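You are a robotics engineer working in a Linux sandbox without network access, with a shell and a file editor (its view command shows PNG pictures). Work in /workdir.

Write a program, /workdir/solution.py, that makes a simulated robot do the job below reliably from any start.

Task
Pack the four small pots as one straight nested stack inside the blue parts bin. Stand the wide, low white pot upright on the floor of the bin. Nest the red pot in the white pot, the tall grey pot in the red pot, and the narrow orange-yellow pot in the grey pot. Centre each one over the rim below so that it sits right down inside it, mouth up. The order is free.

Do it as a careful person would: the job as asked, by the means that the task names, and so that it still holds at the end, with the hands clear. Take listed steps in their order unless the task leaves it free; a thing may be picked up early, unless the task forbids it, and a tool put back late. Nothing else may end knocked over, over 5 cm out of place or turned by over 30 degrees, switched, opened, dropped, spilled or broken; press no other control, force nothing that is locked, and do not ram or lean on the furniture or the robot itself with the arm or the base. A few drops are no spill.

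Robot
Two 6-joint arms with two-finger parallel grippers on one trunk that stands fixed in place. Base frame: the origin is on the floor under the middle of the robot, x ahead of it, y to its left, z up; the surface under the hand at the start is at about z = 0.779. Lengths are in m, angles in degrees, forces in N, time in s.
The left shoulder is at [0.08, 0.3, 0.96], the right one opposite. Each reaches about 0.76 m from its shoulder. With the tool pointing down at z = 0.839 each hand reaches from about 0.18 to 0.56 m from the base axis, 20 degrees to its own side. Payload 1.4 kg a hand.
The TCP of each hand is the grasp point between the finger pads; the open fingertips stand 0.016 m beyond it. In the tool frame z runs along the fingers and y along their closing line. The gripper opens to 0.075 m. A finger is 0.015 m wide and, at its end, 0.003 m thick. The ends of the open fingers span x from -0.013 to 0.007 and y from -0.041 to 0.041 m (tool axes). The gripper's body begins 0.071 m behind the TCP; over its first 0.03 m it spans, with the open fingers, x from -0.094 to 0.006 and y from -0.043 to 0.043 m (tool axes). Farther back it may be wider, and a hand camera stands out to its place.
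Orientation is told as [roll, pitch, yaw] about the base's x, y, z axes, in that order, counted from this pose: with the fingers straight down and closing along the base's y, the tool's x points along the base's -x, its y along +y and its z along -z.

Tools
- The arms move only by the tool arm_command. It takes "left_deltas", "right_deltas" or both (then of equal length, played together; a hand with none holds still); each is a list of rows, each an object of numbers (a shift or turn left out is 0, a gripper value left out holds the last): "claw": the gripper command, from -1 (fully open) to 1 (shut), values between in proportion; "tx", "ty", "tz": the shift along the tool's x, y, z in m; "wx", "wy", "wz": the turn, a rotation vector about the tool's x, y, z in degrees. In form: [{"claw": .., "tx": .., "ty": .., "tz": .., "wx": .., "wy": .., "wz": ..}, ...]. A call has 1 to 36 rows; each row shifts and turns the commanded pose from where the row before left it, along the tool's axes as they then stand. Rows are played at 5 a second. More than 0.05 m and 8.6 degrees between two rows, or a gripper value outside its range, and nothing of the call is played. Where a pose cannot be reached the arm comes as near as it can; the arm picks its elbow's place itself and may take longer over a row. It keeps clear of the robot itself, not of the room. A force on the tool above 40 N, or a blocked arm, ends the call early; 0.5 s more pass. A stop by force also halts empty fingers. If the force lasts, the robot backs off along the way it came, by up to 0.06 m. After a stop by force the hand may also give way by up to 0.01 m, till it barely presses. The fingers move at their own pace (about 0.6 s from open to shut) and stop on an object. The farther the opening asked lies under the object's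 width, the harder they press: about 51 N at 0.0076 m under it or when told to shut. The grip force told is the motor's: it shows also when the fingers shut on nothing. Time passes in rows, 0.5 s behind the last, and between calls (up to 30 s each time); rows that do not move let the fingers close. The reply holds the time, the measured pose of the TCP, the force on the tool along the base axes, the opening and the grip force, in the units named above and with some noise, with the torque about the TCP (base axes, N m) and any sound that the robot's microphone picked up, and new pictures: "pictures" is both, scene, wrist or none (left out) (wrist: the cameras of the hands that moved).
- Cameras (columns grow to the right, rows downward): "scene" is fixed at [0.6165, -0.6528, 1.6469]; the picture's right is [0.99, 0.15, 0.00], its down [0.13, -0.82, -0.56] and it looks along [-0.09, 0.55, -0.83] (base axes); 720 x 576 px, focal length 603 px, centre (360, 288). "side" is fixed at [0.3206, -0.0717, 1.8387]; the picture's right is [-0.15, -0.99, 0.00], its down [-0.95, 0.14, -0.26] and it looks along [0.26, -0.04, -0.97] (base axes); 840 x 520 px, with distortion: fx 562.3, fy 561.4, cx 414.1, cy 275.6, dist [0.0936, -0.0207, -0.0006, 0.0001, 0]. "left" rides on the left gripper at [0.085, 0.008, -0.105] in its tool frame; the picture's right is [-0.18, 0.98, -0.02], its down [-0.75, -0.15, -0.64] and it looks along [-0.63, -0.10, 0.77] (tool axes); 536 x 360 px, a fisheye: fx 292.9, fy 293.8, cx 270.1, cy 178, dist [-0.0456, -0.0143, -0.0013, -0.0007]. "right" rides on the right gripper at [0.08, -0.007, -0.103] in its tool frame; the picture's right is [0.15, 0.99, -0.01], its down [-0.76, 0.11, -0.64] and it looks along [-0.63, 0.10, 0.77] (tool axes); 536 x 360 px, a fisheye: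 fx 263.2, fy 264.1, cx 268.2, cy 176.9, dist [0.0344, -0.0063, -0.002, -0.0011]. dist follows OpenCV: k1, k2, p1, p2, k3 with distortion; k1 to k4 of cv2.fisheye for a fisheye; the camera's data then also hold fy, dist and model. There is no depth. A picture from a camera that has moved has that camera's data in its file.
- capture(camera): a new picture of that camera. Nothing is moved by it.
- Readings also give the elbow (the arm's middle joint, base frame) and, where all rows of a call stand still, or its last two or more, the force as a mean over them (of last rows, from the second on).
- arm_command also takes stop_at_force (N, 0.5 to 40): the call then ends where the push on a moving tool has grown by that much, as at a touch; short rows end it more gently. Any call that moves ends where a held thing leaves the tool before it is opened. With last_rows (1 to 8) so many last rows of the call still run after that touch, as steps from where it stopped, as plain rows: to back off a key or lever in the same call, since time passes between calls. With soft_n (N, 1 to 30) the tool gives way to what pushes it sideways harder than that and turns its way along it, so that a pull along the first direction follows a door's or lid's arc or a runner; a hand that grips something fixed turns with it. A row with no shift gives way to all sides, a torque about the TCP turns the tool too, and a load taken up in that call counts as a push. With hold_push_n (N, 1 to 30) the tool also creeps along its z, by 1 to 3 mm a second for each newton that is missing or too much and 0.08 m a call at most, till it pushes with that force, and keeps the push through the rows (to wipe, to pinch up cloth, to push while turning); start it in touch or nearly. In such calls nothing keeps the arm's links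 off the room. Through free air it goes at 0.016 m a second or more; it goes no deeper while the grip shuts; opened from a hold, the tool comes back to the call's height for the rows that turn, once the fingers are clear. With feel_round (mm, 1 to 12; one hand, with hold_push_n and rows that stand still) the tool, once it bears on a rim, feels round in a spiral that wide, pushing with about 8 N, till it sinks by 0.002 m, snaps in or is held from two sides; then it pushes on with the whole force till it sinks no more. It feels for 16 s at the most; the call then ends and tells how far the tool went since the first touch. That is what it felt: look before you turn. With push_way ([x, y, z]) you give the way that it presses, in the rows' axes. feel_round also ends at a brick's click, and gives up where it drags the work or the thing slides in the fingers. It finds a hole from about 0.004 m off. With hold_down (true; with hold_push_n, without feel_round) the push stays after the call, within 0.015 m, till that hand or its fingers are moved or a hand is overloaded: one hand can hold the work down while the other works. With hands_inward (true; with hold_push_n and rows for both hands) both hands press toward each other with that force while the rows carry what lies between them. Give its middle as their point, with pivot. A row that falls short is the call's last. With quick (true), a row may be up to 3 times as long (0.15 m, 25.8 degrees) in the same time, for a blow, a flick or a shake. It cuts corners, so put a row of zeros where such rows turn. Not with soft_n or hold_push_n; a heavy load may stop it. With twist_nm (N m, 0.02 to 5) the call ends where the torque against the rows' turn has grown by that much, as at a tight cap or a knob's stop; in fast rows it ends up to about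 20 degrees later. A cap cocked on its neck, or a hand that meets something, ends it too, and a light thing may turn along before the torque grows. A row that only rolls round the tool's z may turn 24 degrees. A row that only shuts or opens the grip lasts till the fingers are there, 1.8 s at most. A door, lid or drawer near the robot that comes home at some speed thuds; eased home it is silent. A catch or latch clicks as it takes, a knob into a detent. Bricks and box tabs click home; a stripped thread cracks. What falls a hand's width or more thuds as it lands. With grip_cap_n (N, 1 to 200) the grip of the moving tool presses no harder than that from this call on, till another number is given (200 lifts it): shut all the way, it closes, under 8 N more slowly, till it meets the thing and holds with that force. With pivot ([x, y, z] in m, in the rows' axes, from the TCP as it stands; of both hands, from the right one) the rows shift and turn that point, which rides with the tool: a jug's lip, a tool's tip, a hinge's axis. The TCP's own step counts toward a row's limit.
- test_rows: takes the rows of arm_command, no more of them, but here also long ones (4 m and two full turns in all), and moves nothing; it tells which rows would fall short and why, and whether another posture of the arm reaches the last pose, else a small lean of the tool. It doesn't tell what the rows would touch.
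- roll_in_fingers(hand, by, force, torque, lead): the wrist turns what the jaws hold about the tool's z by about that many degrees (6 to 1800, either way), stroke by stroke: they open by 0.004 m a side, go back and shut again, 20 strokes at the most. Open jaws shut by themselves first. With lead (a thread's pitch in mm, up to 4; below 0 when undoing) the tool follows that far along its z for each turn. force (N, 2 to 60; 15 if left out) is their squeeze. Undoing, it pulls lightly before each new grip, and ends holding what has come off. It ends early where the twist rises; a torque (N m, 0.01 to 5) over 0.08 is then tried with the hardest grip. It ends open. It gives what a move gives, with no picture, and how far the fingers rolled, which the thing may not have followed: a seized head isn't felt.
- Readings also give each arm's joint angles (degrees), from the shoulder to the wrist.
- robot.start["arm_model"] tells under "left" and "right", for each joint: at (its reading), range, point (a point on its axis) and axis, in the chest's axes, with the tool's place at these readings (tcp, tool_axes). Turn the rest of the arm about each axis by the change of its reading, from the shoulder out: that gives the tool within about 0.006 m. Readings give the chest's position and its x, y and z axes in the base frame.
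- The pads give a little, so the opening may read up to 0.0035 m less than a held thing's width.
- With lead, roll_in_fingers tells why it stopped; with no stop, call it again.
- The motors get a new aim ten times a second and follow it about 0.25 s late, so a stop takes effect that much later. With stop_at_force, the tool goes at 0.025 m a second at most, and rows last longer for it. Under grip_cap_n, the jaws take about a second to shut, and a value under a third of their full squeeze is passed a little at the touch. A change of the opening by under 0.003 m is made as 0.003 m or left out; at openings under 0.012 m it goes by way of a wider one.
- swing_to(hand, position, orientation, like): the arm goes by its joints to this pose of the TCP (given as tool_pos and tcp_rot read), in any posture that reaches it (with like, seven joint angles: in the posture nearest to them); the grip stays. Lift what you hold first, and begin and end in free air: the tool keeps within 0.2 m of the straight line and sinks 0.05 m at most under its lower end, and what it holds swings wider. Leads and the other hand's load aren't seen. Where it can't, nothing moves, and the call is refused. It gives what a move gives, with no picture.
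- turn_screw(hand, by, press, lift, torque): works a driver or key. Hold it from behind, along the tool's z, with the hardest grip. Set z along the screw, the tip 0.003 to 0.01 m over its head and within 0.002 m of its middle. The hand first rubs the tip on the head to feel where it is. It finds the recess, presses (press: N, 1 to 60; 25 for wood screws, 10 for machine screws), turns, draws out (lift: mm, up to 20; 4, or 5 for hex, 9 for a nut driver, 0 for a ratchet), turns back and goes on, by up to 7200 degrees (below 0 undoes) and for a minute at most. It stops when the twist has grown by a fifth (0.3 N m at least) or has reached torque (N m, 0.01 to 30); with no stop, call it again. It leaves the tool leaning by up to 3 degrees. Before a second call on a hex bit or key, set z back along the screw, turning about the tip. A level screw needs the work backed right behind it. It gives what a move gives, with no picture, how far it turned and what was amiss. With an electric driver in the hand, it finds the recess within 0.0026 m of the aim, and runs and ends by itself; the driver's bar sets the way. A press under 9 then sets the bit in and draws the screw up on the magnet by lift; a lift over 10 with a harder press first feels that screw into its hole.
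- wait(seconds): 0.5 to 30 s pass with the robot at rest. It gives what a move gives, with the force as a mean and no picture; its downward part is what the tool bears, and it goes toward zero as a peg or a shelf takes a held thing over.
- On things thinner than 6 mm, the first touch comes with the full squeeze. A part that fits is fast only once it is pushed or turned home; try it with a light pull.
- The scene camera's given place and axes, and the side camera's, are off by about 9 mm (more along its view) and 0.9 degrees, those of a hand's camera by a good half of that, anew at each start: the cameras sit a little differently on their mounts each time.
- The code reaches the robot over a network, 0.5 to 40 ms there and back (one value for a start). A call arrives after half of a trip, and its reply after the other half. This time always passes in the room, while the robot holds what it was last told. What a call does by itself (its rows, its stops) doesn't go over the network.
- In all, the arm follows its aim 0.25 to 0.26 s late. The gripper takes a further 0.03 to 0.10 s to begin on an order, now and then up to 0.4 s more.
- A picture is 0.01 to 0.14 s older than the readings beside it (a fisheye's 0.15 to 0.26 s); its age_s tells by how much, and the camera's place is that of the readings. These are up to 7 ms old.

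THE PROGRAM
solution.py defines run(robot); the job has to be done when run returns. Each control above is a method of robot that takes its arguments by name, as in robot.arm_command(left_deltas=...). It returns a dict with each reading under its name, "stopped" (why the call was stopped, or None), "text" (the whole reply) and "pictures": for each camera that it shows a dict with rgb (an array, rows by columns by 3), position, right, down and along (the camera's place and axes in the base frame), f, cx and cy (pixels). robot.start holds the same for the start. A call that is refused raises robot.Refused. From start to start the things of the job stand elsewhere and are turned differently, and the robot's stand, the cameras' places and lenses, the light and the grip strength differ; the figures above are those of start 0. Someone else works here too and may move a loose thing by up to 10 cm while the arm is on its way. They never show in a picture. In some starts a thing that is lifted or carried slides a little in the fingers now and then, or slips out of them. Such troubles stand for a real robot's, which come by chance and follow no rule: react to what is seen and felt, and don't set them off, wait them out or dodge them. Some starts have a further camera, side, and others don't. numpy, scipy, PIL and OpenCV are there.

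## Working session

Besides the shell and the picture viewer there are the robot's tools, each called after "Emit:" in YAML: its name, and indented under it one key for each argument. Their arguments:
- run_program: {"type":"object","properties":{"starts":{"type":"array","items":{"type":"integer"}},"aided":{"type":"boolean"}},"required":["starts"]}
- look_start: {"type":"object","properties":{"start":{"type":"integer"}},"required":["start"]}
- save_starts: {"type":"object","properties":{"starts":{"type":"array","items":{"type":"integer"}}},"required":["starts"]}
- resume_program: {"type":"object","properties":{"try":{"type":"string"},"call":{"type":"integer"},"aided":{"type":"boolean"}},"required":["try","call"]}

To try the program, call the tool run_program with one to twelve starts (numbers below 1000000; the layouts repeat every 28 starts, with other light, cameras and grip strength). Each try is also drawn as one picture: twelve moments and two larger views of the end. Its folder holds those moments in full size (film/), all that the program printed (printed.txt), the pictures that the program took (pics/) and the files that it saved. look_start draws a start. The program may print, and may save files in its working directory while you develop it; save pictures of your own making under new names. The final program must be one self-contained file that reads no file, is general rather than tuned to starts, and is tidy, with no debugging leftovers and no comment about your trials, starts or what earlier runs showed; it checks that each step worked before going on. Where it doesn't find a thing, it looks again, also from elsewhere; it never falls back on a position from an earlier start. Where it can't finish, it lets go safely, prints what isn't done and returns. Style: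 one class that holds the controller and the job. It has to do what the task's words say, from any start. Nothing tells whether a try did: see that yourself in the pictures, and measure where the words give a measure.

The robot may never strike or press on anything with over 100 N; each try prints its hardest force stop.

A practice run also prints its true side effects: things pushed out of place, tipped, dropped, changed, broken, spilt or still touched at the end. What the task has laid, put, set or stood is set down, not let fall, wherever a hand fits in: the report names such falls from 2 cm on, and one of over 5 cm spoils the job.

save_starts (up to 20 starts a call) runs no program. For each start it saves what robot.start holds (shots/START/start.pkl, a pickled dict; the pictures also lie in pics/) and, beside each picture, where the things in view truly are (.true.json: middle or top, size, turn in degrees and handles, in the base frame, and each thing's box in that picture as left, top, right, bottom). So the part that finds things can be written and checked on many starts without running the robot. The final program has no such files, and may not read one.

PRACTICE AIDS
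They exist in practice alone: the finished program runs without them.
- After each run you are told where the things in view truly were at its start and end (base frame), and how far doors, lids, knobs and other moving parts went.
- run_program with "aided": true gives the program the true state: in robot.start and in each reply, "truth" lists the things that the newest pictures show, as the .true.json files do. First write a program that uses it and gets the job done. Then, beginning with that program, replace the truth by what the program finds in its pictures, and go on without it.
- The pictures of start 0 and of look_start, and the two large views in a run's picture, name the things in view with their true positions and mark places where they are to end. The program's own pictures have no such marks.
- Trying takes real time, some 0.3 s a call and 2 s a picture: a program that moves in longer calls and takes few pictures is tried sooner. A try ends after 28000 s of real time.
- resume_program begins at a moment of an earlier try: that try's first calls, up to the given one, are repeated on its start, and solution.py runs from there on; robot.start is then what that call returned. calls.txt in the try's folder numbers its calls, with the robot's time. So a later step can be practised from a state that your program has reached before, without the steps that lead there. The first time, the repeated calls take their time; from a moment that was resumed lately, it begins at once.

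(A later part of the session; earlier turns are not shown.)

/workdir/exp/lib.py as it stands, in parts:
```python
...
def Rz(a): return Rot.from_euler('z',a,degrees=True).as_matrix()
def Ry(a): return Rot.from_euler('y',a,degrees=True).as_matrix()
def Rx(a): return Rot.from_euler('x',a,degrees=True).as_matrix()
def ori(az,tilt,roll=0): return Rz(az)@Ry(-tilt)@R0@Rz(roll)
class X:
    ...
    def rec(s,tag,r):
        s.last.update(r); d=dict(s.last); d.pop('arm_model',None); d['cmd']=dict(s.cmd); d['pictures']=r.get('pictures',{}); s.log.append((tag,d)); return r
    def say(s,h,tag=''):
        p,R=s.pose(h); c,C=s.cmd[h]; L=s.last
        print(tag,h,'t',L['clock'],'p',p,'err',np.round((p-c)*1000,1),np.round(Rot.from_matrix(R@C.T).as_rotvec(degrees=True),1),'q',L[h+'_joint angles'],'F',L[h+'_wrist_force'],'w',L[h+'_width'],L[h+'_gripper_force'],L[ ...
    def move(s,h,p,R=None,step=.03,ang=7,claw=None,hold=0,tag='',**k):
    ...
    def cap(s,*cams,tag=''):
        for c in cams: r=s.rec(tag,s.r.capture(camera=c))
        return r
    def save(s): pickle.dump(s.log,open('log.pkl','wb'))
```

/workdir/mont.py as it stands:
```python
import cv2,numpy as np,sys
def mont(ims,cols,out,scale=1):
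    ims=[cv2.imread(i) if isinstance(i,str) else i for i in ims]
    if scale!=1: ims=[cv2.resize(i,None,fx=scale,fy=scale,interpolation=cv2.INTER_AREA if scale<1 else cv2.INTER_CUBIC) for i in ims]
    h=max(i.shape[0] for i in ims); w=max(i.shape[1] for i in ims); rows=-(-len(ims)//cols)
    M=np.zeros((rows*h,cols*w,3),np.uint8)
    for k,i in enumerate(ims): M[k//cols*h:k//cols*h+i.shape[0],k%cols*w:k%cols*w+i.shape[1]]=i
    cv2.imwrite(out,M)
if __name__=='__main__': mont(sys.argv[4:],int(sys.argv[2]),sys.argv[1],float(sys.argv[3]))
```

```bash
cd /workdir; cat >> exp/lib.py <<'E'
L1,L2,L3=.264,np.hypot(.06,.245),.074; BEND=np.degrees(np.arctan2(.06,.245)); OFF=np.array([.044,0,.1663])
BASE={'left':np.array([.06,.3,.96]),'right':np.array([.06,-.3,.96])}
def qof(h,a):
    s=-1 if h=='left' else 1
    return np.array([s*a[0],a[1],a[3],a[4],s*(a[5]-90),s*a[6]])
def fk(h,q):
    A=Rz(q[0]); p=BASE[h]+A@[.02,0,0]+A@Ry(q[1])@[0,0,L1]+A@Ry(q[1]+q[2]-BEND)@[0,0,L2]
    B=A@Ry(q[1]+q[2]+q[3]); R=B@Rx(q[4])@Rz(q[5])
    return p+B@[0,0,L3]+R@OFF,R
def ik(h,p,R):
    W=p-R@OFF-BASE[h]; q1=np.degrees(np.arctan2(W[1],W[0])); M=Rz(-q1)@R
    ph=np.arctan2(M[0,2],M[2,2])%(2*np.pi); r=np.hypot(W[0],W[1])-.02-L3*np.sin(ph); z=W[2]-L3*np.cos(ph)
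    c=(r*r+z*z-L1*L1-L2*L2)/(2*L1*L2)
    if abs(c)>1: return None
    e=np.arccos(c); q2=np.arctan2(r,z)-np.arctan2(L2*np.sin(e),L1+L2*np.cos(e))
    q2,e,ph=np.degrees([q2,e,ph]); q=np.array([q1,q2,e+BEND,ph-q2-e-BEND,np.degrees(np.arcsin(-M[1,2])),np.degrees(np.arctan2(M[1,0],M[1,1]))])
    if abs(q[3])>87 or abs(q[4])>87 or abs(q[5])>117 or q[2]>170 or q[1]<-80: return None
    return q
def path(s,h,poses,claw=None,hold=0,tag='',quiet=False,**k):
    c,C=s.cmd[h]; rows=[]
    for p,R in poses:
        t=C.T@(p-c); w=Rot.from_matrix(C.T@R).as_rotvec(degrees=True); c,C=p,R
        rows.append(dict(zip(('tx','ty','tz','wx','wy','wz'),map(float,np.r_[t,w]))))
    rows+=[{'tx':0.}]*hold
    if claw is not None: rows[0]['claw']=claw
    s.cmd[h]=(c,C)
    for i in range(0,len(rows),36):
        r=s.rec(tag,s.r.arm_command(**{h+'_deltas':rows[i:i+36]},**(k if i+36>=len(rows) else {})))
        if r['stopped']: print(r['text'][:300]); break
    if not quiet: s.say(h,tag)
    return r
def jmove(s,h,q,**k):
    q0=ik(h,*s.cmd[h])
    if q0 is None: q0=qof(h,s.last[h+'_joint angles'])
    for n in range(1,200):
        P=[fk(h,q0+(q-q0)*i/n) for i in range(n+1)]
        if all(np.linalg.norm(a[0]-b[0])<.04 and Rot.from_matrix(a[1].T@b[1]).magnitude()<.135 for a,b in zip(P,P[1:])): break
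    return s.path(h,P[1:],**k)
X.path=path; X.jmove=jmove
NAMES={'oil pot':'white','spare pot':'red','brush jar':'grey','resin pot':'orange','tote':'tote','parts bin':'bin'}
def truth(r): return {NAMES.get(o['name'],o['name']):o for o in r['truth']}
E
cat > exp/e2.py <<'E'
def run(robot):
    x=X(robot); T=truth(robot.start); zt=T['white']['foot_top_z'][0]
    rng=np.random.default_rng(int(zt*1e4))
    try:
        home={h:np.array([0,-40,130,50,0,0.]) for h in BASE}
        for h in BASE:
            x.move(h,x.cmd[h][0]+[0,0,.1]); x.jmove(h,home[h],tag='home',pictures='wrist',hold=1)
        x.cap('scene','side',tag='home')
        for h in BASE:
            for n in('white','red','grey','orange','tote'):
                c=np.array(T[n].get('centre',T[n].get('top'))); d=c-BASE[h]; r=np.hypot(*d[:2]); az=np.degrees(np.arctan2(d[1],d[0])); u=np.r_[d[:2]/r,0]
                if r>.85: continue
                k=0
                for i in range(300):
                    tilt=rng.uniform(15,75); roll=rng.choice([0,0,rng.uniform(-110,110)]); R=ori(az+rng.uniform(-20,20),tilt,roll)
                    p=np.r_[c[:2],zt+rng.uniform(.19,.24)]-u*rng.uniform(.05,.22)
                    q=ik(h,p,R)
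                    if q is None or q[2]<30 or (p+R@[.085,0,-.105])[2]<zt+.19: continue
                    x.jmove(h,q,tag=n,pictures='wrist',hold=1); k+=1
                    if k==4: break
            x.jmove(h,home[h],tag='home',pictures='wrist',hold=1)
    finally: x.save()
E
cat exp/lib.py exp/e2.py > solution.py; python3 -c "
import sys; sys.path.insert(0,'exp')
from lib import *
print(fk('left',[0,-40,130,50,0,0]), ik('left',*fk('left',[10,-40,130,50,20,30])), fk('left',qof('left',[0.1, 26.7, 0.0, 93.2, 60.1, 90.4, -0.3]))[0])"
```

```text
(array([0.27605998, 0.3       , 1.0098726 ]), array([[-0.76604444,  0.        ,  0.64278761],
       [ 0.        ,  1.        ,  0.        ],
       [-0.64278761,  0.        , -0.76604444]])) [ 10. -40. 130.  50.  20.  30.] [0.3969217  0.30080332 0.88544002]
```

Emit:
run_program:
  starts: [0,11,14,8]
  aided: true

```text
start 0: the program ran to its end; ended at 100 s after 40 calls; force stops 0; side effects: none; picture: runs/004_start0/film.png
truly, at the start (base frame, m): oil pot middle [0.509, -0.004, 0.804], turned -132.0 degrees; tote top [0.533, -0.211, 0.783], turned -87.0 degrees; spare pot middle [0.678, -0.433, 0.814], turned 179.0 degrees; brush jar middle [0.741, -0.26, 0.834], turned 27.0 degrees; resin pot middle [0.762, -0.014, 0.819], turned -175.0 degrees; parts bin middle [0.533, -0.211, 0.837], turned -87.0 degrees
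truly, at the end (base frame, m): oil pot middle [0.509, -0.004, 0.804], turned -132.0 degrees; tote top [0.533, -0.211, 0.783], turned -87.0 degrees; spare pot middle [0.678, -0.433, 0.814], turned 179.0 degrees; brush jar middle [0.741, -0.26, 0.834], turned 27.0 degrees; resin pot middle [0.762, -0.014, 0.819], turned -175.0 degrees; parts bin middle [0.533, -0.211, 0.837], turned -87.0 degrees
3] w 0.075 0.1 None
red right t 55.7 p [ 0.4784 -0.3885  1.0177] err [2.  1.1 0.1] [-0.1  0.2  0.3] q [-19.1, -8.9, 0.0, 135.6, -14.3, 85.7, 69.6] F [3.6, -1.8, -1.3] w 0.075 0.1 None
red right t 58.9 p [ 0.5012 -0.3948  1.0153] err [-0.7  0.3  3.7] [ 0.3 -0.7 -0.6] q [-12.2, 39.5, 0.0, 42.3, 81.0, 92.0, 8.4] F [-6.3, 1.0, -2.4] w 0.075 0.0 None
grey right t 61.2 p [ 0.5315 -0.2731  1.0142] err [ 2.3 -0.7 -3. ] [ 0.2  0.9 -0.5] q [0.8, 3.5, 0.0, 113.5, 1.0, 82.1, -3.8] F [4.8, 0.1, 1.6] w 0.075 0.1 None
grey right t 65.1 p [ 0.6034 -0.2685  0.9927] err [ 0.1 -0.4  4.8] [ 0.5 -0.4 -0.5] q [6.4, 46.9, 0.0, 38.7, 76.3, 86.0, -112.0] F [6.3, 0.6, 3.1] w 0.075 0.0 None
grey right t 69.1 p [ 0.5243 -0.2715  1.0071] err [ 0.6  1.3 -3.1] [-0.3  0.6  0.4] q [2.3, 4.4, 0.0, 110.3, 8.3, 86.0, -2.9] F [6.1, -0.4, 2.2] w 0.075 0.0 None
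grey right t 72.2 p [ 0.5705 -0.2685  1.0124] err [-0.5  1.5  1.6] [ 0.1 -0.4  0.5] q [2.0, 16.4, 0.0, 91.7, 28.6, 100.1, 83.9] F [-4.7, 0.2, -2.4] w 0.075 0.1 None
orange right t 75.5 p [ 0.5994 -0.0818  1.0073] err [-0.  -1.6  5.8] [ 0.5 -0.6 -0.4] q [23.6, 39.4, 0.0, 55.5, 38.2, 97.6, 7.5] F [-7.1, -2.6, -2.5] w 0.075 0.1 None
orange right t 76.7 p [ 0.6139 -0.0746  1.0142] err [-1.8 -1.   7.2] [ 0.3 -0.3 -0.4] q [21.2, 40.1, 0.0, 54.9, 34.1, 85.7, -3.3] F [-4.9, -1.9, 0.1] w 0.075 0.1 None
orange right t 78.8 p [ 0.6498 -0.0589  1.0158] err [-2.4 -0.2  3.9] [-0.3 -0.1  0.1] q [15.2, 48.9, 0.0, 46.2, 30.4, 72.9, 44.7] F [-7.8, -2.0, -2.0] w 0.075 0.0 None
orange right t 83.2 p [ 0.6249 -0.07    0.9658] err [  1.    0.3 -10. ] [ 0.2  1.  -0.1] q [32.3, 38.9, 0.0, 88.4, -12.9, 114.5, -71.3] F [4.4, 2.7, -1.1] w 0.075 0.1 None
tote right t 85.7 p [ 0.4155 -0.2324  0.9995] err [ 2.9  1.3 -2.4] [-0.4 -0.4  0.3] q [20.6, -2.6, 0.0, 108.9, 44.3, 98.1, -61.9] F [2.9, 1.5, 1.5] w 0.075 0.0 None
tote right t 90.2 p [ 0.4167 -0.232   1.0094] err [ 0.1  0.9 -0.7] [-0.1  0.5  0.4] q [9.7, -22.1, 0.0, 136.1, 9.1, 100.9, 63.2] F [1.6, 0.9, 0.5] w 0.075 0.0 None
tote right t 95.0 p [ 0.3855 -0.2389  0.9973] err [-1.4 -0.4 -0.7] [ 0.1  0.  -0.8] q [15.6, -9.4, 0.0, 113.5, 48.7, 85.5, -74.3] F [-3.3, -1.6, -2.6] w 0.075 0.1 None
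tote right t 97.9 p [ 0.41   -0.234   0.9983] err [ 0.4  0.2 -0.5] [-0.5  0.5 -0. ] q [1.1, -20.3, 0.0, 137.0, 3.5, 65.6, -13.8] F [2.2, 1.0, 0.9] w 0.075 0.1 None
home right t 99.7 p [ 0.2761 -0.2992  1.006 ] err [ 0.   0.8 -3.9] [-0.2  0.3  0.5] q [0.2, -39.9, 0.0, 130.8, 49.4, 89.9, -0.3] F [0.1, 0.1, -1.2] w 0.075 0.0 None

start 11: the program ran to its end; ended at 89 s after 40 calls; force stops 0; side effects: none; picture: runs/004_start11/film.png
truly, at the start (base frame, m): oil pot middle [0.586, 0.171, 0.799], turned 146.0 degrees; tote top [0.582, -0.017, 0.777], turned -76.0 degrees; spare pot middle [0.601, -0.165, 0.809], turned -149.0 degrees; brush jar middle [0.733, -0.327, 0.828], turned -53.0 degrees; resin pot middle [0.723, 0.256, 0.813], turned 103.0 degrees; parts bin middle [0.582, -0.017, 0.832], turned -76.0 degrees
truly, at the end (base frame, m): oil pot middle [0.586, 0.171, 0.799], turned 146.0 degrees; tote top [0.582, -0.017, 0.777], turned -76.0 degrees; spare pot middle [0.601, -0.165, 0.809], turned -149.0 degrees; brush jar middle [0.733, -0.327, 0.828], turned -53.0 degrees; resin pot middle [0.723, 0.256, 0.813], turned 103.0 degrees
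0, -4.5, -3.3] w 0.0749 0.0 None
white right t 55.8 p [0.4307 0.0325 1.0077] err [-0.   0.5 -2.4] [0.  0.5 0.6] q [38.1, 28.3, 0.0, 67.4, 60.3, 93.6, 94.6] F [3.5, 4.2, 1.2] w 0.0749 0.0 None
white right t 57.6 p [0.5106 0.101  0.9825] err [ 2.1 -0.6  5.8] [ 0.4 -0.2  0.1] q [42.6, 29.8, 0.0, 95.1, -4.9, 107.7, 100.6] F [1.1, -0.1, 1.5] w 0.0749 0.1 None
red right t 61.6 p [ 0.453  -0.2004  0.9893] err [-0.4  1.4 -7.5] [-0.2  1.2  0. ] q [13.3, 20.6, 0.0, 77.9, 61.9, 83.2, -17.2] F [1.9, 1.4, -1.8] w 0.0749 0.1 None
red right t 63.5 p [ 0.5406 -0.1811  0.9677] err [-0.4 -1.1  4.5] [ 0.3 -0.4  0.1] q [16.6, 26.8, 0.0, 78.8, 39.2, 102.7, 17.8] F [-6.4, -2.8, -1.9] w 0.0749 0.0 None
red right t 65.3 p [ 0.42   -0.208   0.9758] err [ 4.1  3.2 -2.6] [-0.1 -0.2 -0.3] q [14.4, 16.3, 0.0, 86.3, 61.2, 88.1, -7.3] F [4.3, 1.6, 1.1] w 0.0749 0.0 None
red right t 67.2 p [ 0.4173 -0.2108  1.0054] err [1.5 0.4 0.9] [-0.3  0.5  0.1] q [17.2, -15.7, 0.0, 127.3, 14.0, 98.6, 5.9] F [4.2, 0.0, 2.4] w 0.0749 0.0 None
grey right t 69.6 p [ 0.6515 -0.323   0.9795] err [-3.6  0.9  1.3] [ 0.  -0.3  0.3] q [-0.1, 34.8, 0.0, 74.3, 16.2, 99.5, 6.8] F [-6.3, -0.8, -1.5] w 0.0749 0.2 None
grey right t 71.2 p [ 0.6275 -0.3205  1.0024] err [-0.4  2.3 -2.7] [-0.2  0.1 -0.3] q [-4.2, 35.2, 0.0, 63.4, 34.7, 80.4, -9.2] F [-4.7, 1.6, -2.4] w 0.0749 0.0 None
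grey right t 73.9 p [ 0.6164 -0.3207  0.9693] err [ 0.4  1.6 -6.7] [0.1 1.  0.9] q [-5.4, 32.2, 0.0, 75.7, 30.5, 92.0, 59.4] F [2.3, -0.5, 0.3] w 0.0749 0.0 None
grey right t 76.7 p [ 0.5983 -0.3239  0.9884] err [ 1.1 -2.3 -5.4] [ 0.2  0.8 -0.7] q [-4.9, 24.7, 0.0, 85.1, 19.5, 80.3, -7.4] F [7.0, -1.0, 1.0] w 0.0749 0.1 None
tote right t 79.0 p [ 0.5011 -0.0642  1.0025] err [ 3.6 -1.4  3.7] [ 0.4 -0.3  0.2] q [29.4, 29.5, 0.0, 66.3, 49.7, 96.6, 10.0] F [-5.3, -3.4, -3.1] w 0.0749 0.2 None
tote right t 80.2 p [ 0.5098 -0.0599  0.9887] err [ 4.2 -1.5 -1.8] [ 0.2  0.8 -0.1] q [29.8, 20.0, 0.0, 89.8, 22.3, 97.2, 7.0] F [4.5, 2.4, 1.6] w 0.0749 0.1 None
tote right t 83.4 p [ 0.4784 -0.0739  0.9879] err [ 2.6  0.7 -3. ] [-0.   0.8 -0.2] q [38.1, 7.2, 0.0, 129.7, -24.5, 103.4, -75.9] F [3.6, 1.4, -1.1] w 0.0749 0.2 None
tote right t 86.5 p [ 0.4458 -0.0899  0.9893] err [-0.6  0.6 -8.2] [-0.8  0.7  0.1] q [29.9, 3.7, 0.0, 110.3, 16.5, 94.4, 3.2] F [-0.8, -0.5, -2.7] w 0.0749 0.1 None
home right t 88.9 p [ 0.2758 -0.2998  1.0119] err [-0.3  0.2  2. ] [-0.1 -0.2 -0.1] q [0.2, -40.1, 0.0, 129.7, 50.2, 90.2, 0.2] F [0.0, 1.7, 1.2] w 0.0749 0.0 None

start 14: the program ran to its end; ended at 111 s after 48 calls; force stops 0; side effects: none; picture: runs/004_start14/film.png
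truly, at the start (base frame, m): oil pot middle [0.793, 0.059, 0.796], turned 107.0 degrees; tote top [0.586, -0.007, 0.774], turned -103.0 degrees; spare pot middle [0.457, -0.269, 0.806], turned 31.0 degrees; brush jar middle [0.54, -0.358, 0.826], turned -11.0 degrees; resin pot middle [0.712, -0.146, 0.811], turned 101.0 degrees; parts bin middle [0.586, -0.007, 0.829], turned -103.0 degrees
truly, at the end (base frame, m): oil pot middle [0.793, 0.059, 0.796], turned 107.0 degrees; tote top [0.586, -0.007, 0.774], turned -103.0 degrees; spare pot middle [0.457, -0.269, 0.806], turned 31.0 degrees; brush jar middle [0.54, -0.358, 0.826], turned -11.0 degrees; resin pot middle [0.712, -0.146, 0.811], turned 101.0 degrees
 w 0.0749 0.0 None
red right t 78.6 p [ 0.3037 -0.2801  0.9911] err [2.8 1.1 2.9] [ 0.5 -0.5  0.5] q [17.7, -47.4, 0.0, 145.8, 28.0, 113.7, 17.2] F [1.5, -0.9, 1.0] w 0.0749 0.1 None
red right t 80.5 p [ 0.3785 -0.275   1.0047] err [-1.7 -0.  -1.2] [-0.2 -0.4  0. ] q [4.7, 3.0, 0.0, 95.5, 63.1, 91.5, 4.0] F [-4.0, 0.2, -1.9] w 0.0749 0.0 None
grey right t 82.0 p [ 0.4278 -0.3425  0.9979] err [-0.7  2.  -3.3] [0.2 0.4 0.7] q [-4.6, -0.1, 0.0, 104.5, 41.6, 97.2, 10.6] F [2.8, 0.6, 2.7] w 0.0749 0.1 None
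grey right t 83.7 p [ 0.4075 -0.3413  1.0054] err [-0.6  0.8 -0.5] [ 0.2  0.5 -0.3] q [-11.3, -22.4, 0.0, 134.6, 9.4, 78.7, -6.6] F [3.8, 0.3, 2.0] w 0.0749 0.1 None
grey right t 85.5 p [ 0.4454 -0.3476  1.0088] err [-2.7 -0.7  0.7] [ 0.1 -0.5  0.3] q [-7.3, 12.6, 0.0, 84.8, 58.0, 88.9, -2.1] F [-5.0, 0.1, -2.0] w 0.0749 0.0 None
grey right t 86.4 p [ 0.4165 -0.3439  0.9853] err [ 0.5 -0.9 -2.9] [ 0.   0.7 -0.2] q [-7.5, 6.0, 0.0, 97.8, 51.8, 87.5, -5.5] F [5.8, -1.1, 2.0] w 0.0749 0.0 None
orange right t 89.3 p [ 0.6467 -0.1613  0.9674] err [-3.2 -0.6  0.6] [ 0.3 -0.  -0.1] q [19.4, 52.2, 0.0, 41.5, 49.2, 99.2, -59.9] F [-6.9, -2.7, -1.1] w 0.0749 0.1 None
orange right t 94.6 p [ 0.5034 -0.1941  0.964 ] err [-1.   0.9 -3.6] [-0.3  0.4  0.2] q [10.0, 2.9, 0.0, 129.6, -5.5, 95.2, 103.0] F [1.3, 1.3, -2.1] w 0.0749 0.0 None
orange right t 98.0 p [ 0.6262 -0.1672  0.9791] err [-0.3 -1.   4.6] [ 0.6 -0.5 -0.2] q [15.5, 46.4, 0.0, 46.5, 46.8, 101.8, 14.5] F [-2.0, -1.1, 0.7] w 0.0749 0.0 None
orange right t 100.9 p [ 0.5539 -0.1831  0.9681] err [ 0.4  0.3 -7.4] [-0.6  0.6  0.3] q [7.9, 43.0, 0.0, 50.0, 71.1, 88.3, 79.4] F [4.9, 2.0, -0.3] w 0.0749 0.1 None
tote right t 102.4 p [ 0.4625 -0.0756  0.9605] err [-0.3  0.  -2.8] [ 0.1  0.7 -0.4] q [24.8, 22.8, 0.0, 84.6, 48.6, 92.5, 71.6] F [8.5, 4.4, 1.4] w 0.0749 0.0 None
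tote right t 105.0 p [ 0.5195 -0.0453  1.0103] err [ 0.4 -1.   3.4] [ 0.5 -0.1 -0.4] q [29.7, 41.7, 0.0, 43.5, 62.7, 93.9, 7.1] F [-9.2, -6.6, -5.6] w 0.0749 0.1 None
tote right t 106.5 p [ 0.4212 -0.0971  0.9997] err [ 2.3  3.  -3.2] [-0.3  0.2 -0.3] q [29.0, 21.3, 0.0, 74.9, 62.1, 87.3, -7.1] F [5.4, 4.8, 2.6] w 0.0749 0.0 None
tote right t 108.2 p [ 0.4991 -0.0564  0.9773] err [ 0.6 -0.7 -6.8] [-0.3  0.9  0.3] q [30.8, 18.5, 0.0, 94.5, 18.8, 97.2, 6.5] F [4.3, 2.4, 1.9] w 0.0749 0.1 None
home right t 111.2 p [ 0.2801 -0.2987  1.013 ] err [4.  1.3 3.1] [-0.  -0.9 -0.2] q [0.7, -39.8, 0.0, 129.7, 49.2, 90.5, 0.7] F [1.5, 1.3, 1.4] w 0.0749 0.1 None

start 8: the program ran to its end; ended at 98 s after 48 calls; force stops 0; side effects: none; picture: runs/004_start8/film.png
truly, at the start (base frame, m): oil pot middle [0.314, 0.113, 0.795], turned -21.0 degrees; tote top [0.498, -0.092, 0.774], turned -30.0 degrees; spare pot middle [0.683, -0.145, 0.805], turned 69.0 degrees; brush jar middle [0.714, 0.07, 0.825], turned 141.0 degrees; resin pot middle [0.518, 0.187, 0.81], turned -28.0 degrees; parts bin middle [0.498, -0.092, 0.826], turned -30.0 degrees
truly, at the end (base frame, m): oil pot middle [0.314, 0.113, 0.795], turned -21.0 degrees; tote top [0.498, -0.092, 0.774], turned -30.0 degrees; spare pot middle [0.683, -0.145, 0.805], turned 69.0 degrees; brush jar middle [0.714, 0.07, 0.825], turned 141.0 degrees; resin pot middle [0.518, 0.187, 0.81], turned -28.0 degrees; parts bin middle [0.498, -0.092, 0.826], turned -30.0 degrees
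6, 0.8] w 0.075 0.1 None
red right t 69.8 p [ 0.5326 -0.1813  0.9906] err [-2.3  0.5  1.6] [ 0.  -0.3 -0.2] q [11.6, 16.9, 0.0, 91.9, 27.5, 75.0, -30.3] F [-5.2, -0.3, -1.8] w 0.075 0.0 None
red right t 71.5 p [ 0.6009 -0.1664  0.9916] err [-2.9 -1.7  2.1] [0.  0.2 0.5] q [13.7, 30.1, 0.0, 75.0, 25.8, 89.2, -0.7] F [-5.7, -2.2, -1.1] w 0.075 0.1 None
grey right t 73.7 p [ 5.876e-01 -4.000e-04  9.867e-01] err [-0.5  0.9  3.8] [ 0.4 -0.1  0.1] q [35.8, 40.9, 0.0, 63.6, 23.9, 103.6, -37.5] F [-5.4, -2.7, -1.6] w 0.075 0.0 None
grey right t 75.8 p [ 0.5397 -0.0303  0.9595] err [ 1.6 -0.8 -7.1] [-0.2  0.3 -0.5] q [37.7, 40.7, 0.0, 62.5, 47.4, 103.6, -73.4] F [6.4, 4.6, 0.6] w 0.075 0.0 None
grey right t 77.7 p [0.625  0.0221 0.9717] err [-1.3  1.7  8.7] [ 0.6 -0.4 -0.2] q [33.9, 41.4, 0.0, 81.1, -4.9, 91.3, -99.0] F [-0.7, -0.1, 2.3] w 0.075 0.0 None
grey right t 80.9 p [ 0.5868 -0.      0.9776] err [-1.8  1.   4.1] [-0.1 -0.5  0.2] q [28.3, 44.7, 0.0, 53.9, 33.9, 80.0, -19.3] F [-6.6, -3.3, -0.8] w 0.075 0.1 None
orange right t 82.6 p [0.4102 0.0689 0.9674] err [ 1.8 -1.6 -4.2] [-0.7  0.4 -0.1] q [42.6, 21.8, 0.0, 91.7, 20.6, 74.3, -14.6] F [3.7, 2.3, 0.6] w 0.075 0.0 None
orange right t 84.5 p [0.3939 0.0535 0.9652] err [ 0.2 -1.3  3.6] [ 0.6 -0.5  0.2] q [44.0, 47.2, 0.0, 41.2, 74.4, 84.5, 8.9] F [-4.2, -6.3, -3.0] w 0.075 0.1 None
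orange right t 86.3 p [0.4417 0.1032 0.983 ] err [ 0.5 -2.2 -7. ] [-0.3  1.  -0.2] q [46.0, 33.3, 0.0, 69.6, 32.3, 87.9, -1.3] F [4.4, 4.5, 1.5] w 0.075 0.0 None
orange right t 87.6 p [0.4624 0.125  0.9738] err [ 1.1 -1.7  2.7] [ 0.5 -0.2  0. ] q [49.4, 44.6, 0.0, 52.1, 41.0, 103.8, 15.1] F [-6.7, -8.8, -3.0] w 0.075 0.0 None
tote right t 90.1 p [ 0.3537 -0.1608  0.9959] err [ 1.7  0.5 -2.9] [-0.2 -0.2  0.3] q [25.8, 6.3, 0.0, 93.7, 64.4, 95.6, 18.5] F [3.9, 3.0, 0.9] w 0.075 0.0 None
tote right t 91.9 p [ 0.4131 -0.1333  0.9958] err [-0.8 -1.3 -1. ] [-0.4  0.5 -0.3] q [25.7, -1.8, 0.0, 110.0, 30.0, 91.5, 1.5] F [5.4, 2.7, 2.5] w 0.075 0.1 None
tote right t 94.2 p [ 0.3686 -0.1547  0.973 ] err [ 0.6 -1.  -0.2] [-0.2  0.4  0.1] q [27.1, -21.2, 0.0, 138.2, 12.6, 105.8, 53.5] F [2.4, 0.9, 1.3] w 0.075 0.0 None
tote right t 96.7 p [ 0.3417 -0.1668  0.9918] err [-1.6 -1.3 -1.3] [ 0.  -0.  -0.3] q [24.5, -8.1, 0.0, 111.3, 48.2, 87.0, -5.4] F [-2.6, -0.2, -3.7] w 0.075 0.0 None
home right t 98.5 p [ 0.2807 -0.2997  1.0123] err [4.6 0.3 2.4] [ 0.1 -0.8  0.6] q [-0.3, -39.5, 0.0, 129.7, 49.1, 89.4, -0.6] F [1.2, 1.0, 2.4] w 0.075 0.0 None
```

```bash
cd /workdir
python3 -c "
from mont import *
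import pickle
L=pickle.load(open('runs/004_start11/log.pkl','rb'))
ims=[p['rgb'][::-1,::-1,::-1].copy() for t,r in L for c,p in r['pictures'].items() if c in('left','right')]
print(len(ims))
mont([ims[i] for i in (2,3,4,6,8,12,14,20,26,29,30,31)],3,'v/a.jpg',1.1)"
```

```text
38
```

View /workdir/v/a.jpg

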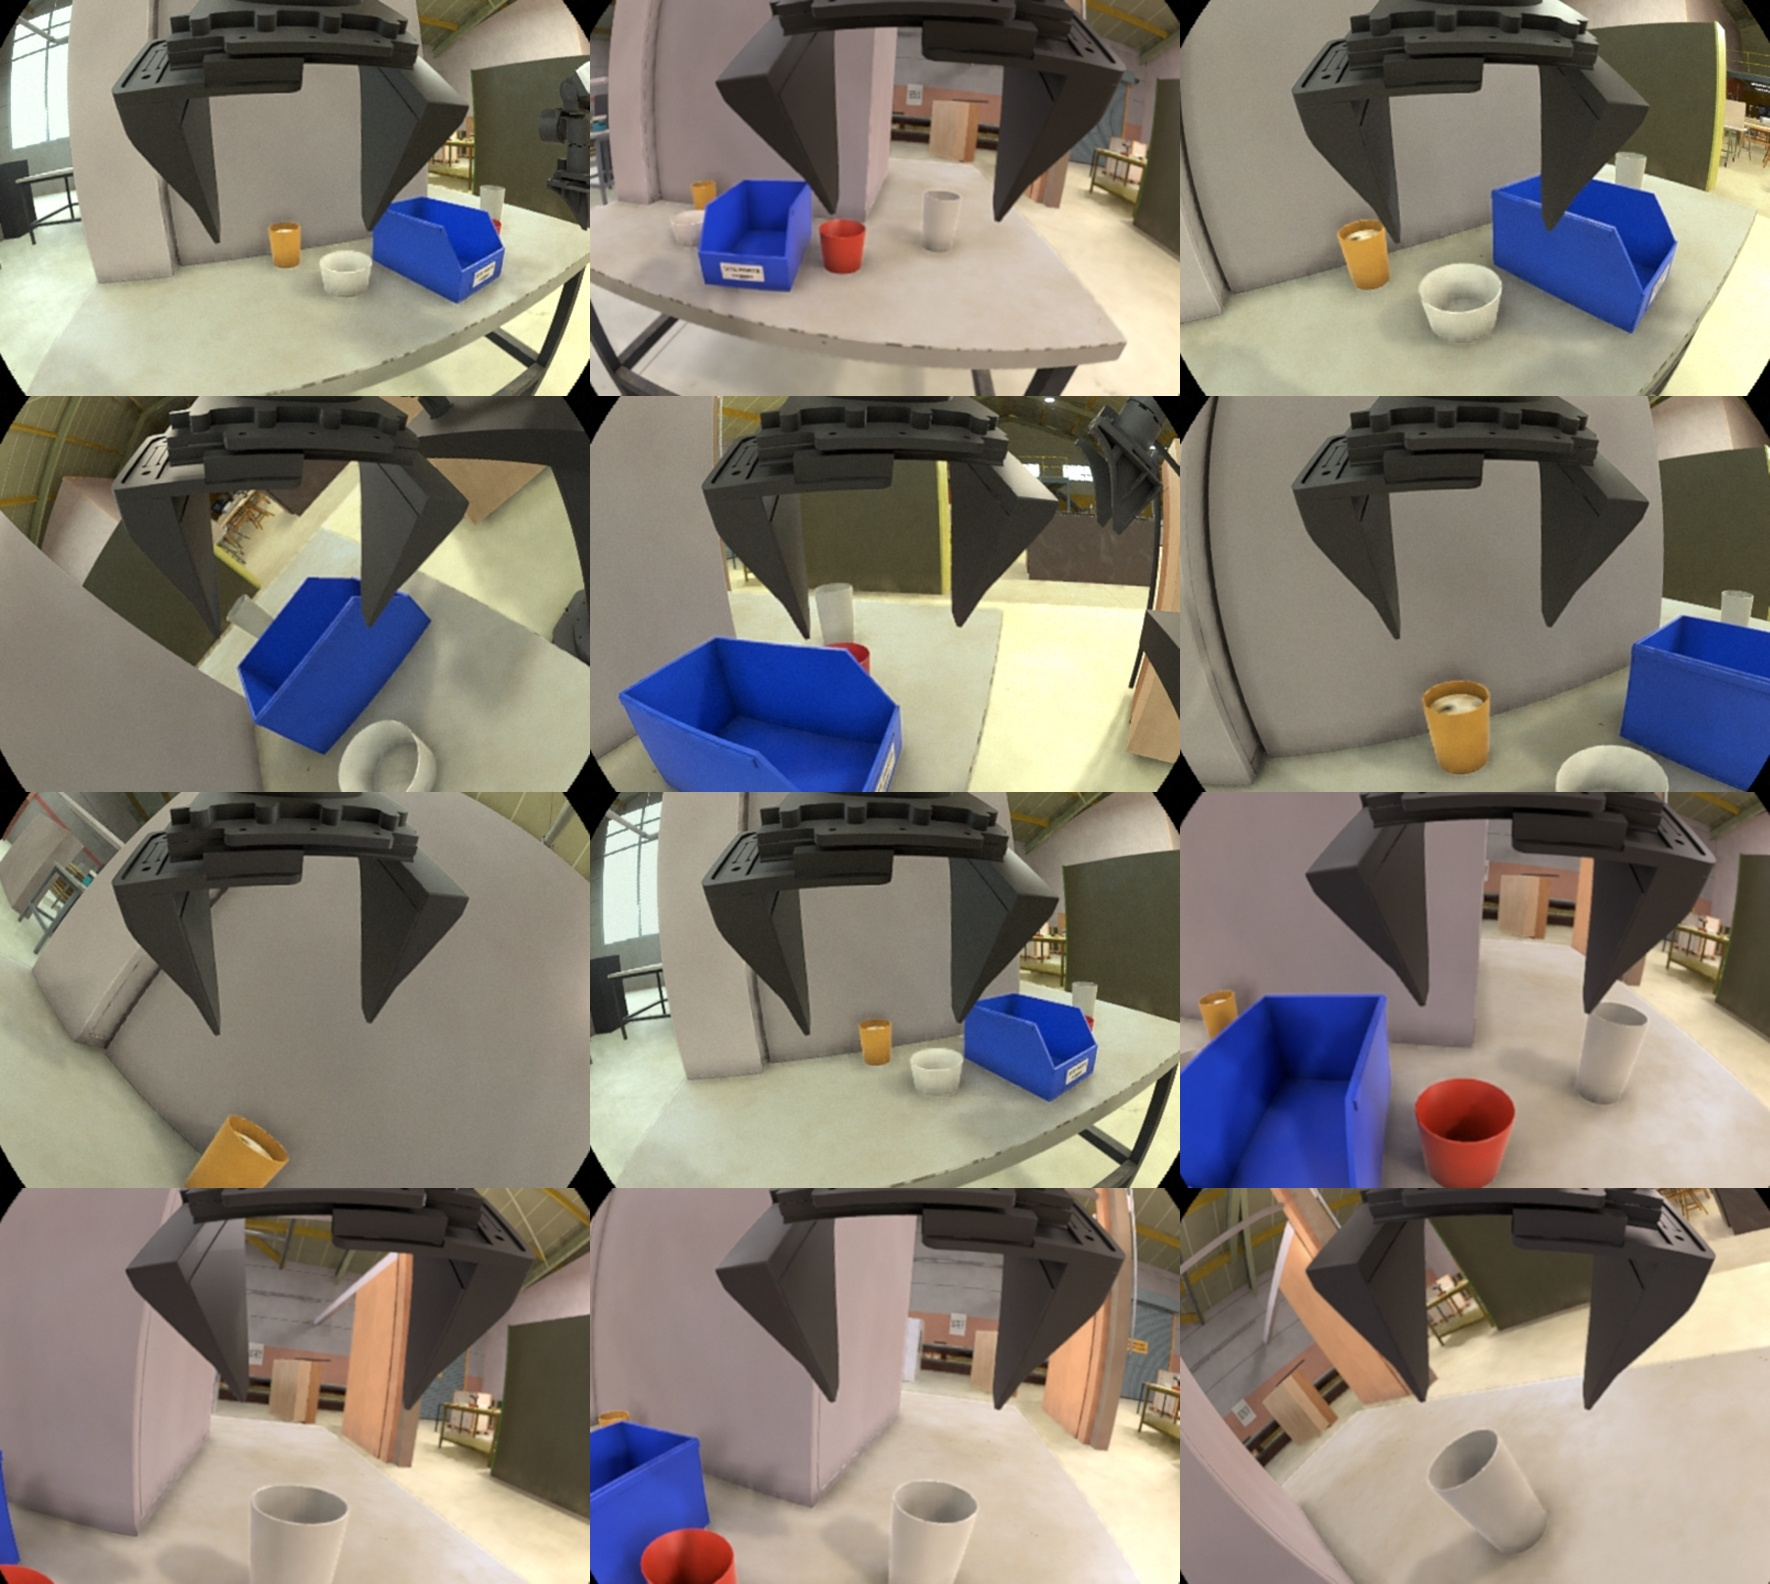

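```bash
cd /workdir; python3 -c "
from mont import *
import pickle
L=pickle.load(open('runs/004_start11/log.pkl','rb'))
ims=[p['rgb'][::-1,::-1,::-1].copy() for t,r in L for c,p in r['pictures'].items() if c in('left','right')]
def c(i,x,y,s=60): return cv2.resize(cv2.getRectSubPix(ims[i],(2*s,2*s),(x,y)),(480,480),interpolation=cv2.INTER_CUBIC)
mont([c(4,255,275,50),c(12,252,300,55),c(26,260,305),c(31,282,275,65),c(4,365,230,95),c(3,152,215,60)],3,'v/a.jpg')"
```

```text
(no output)
```

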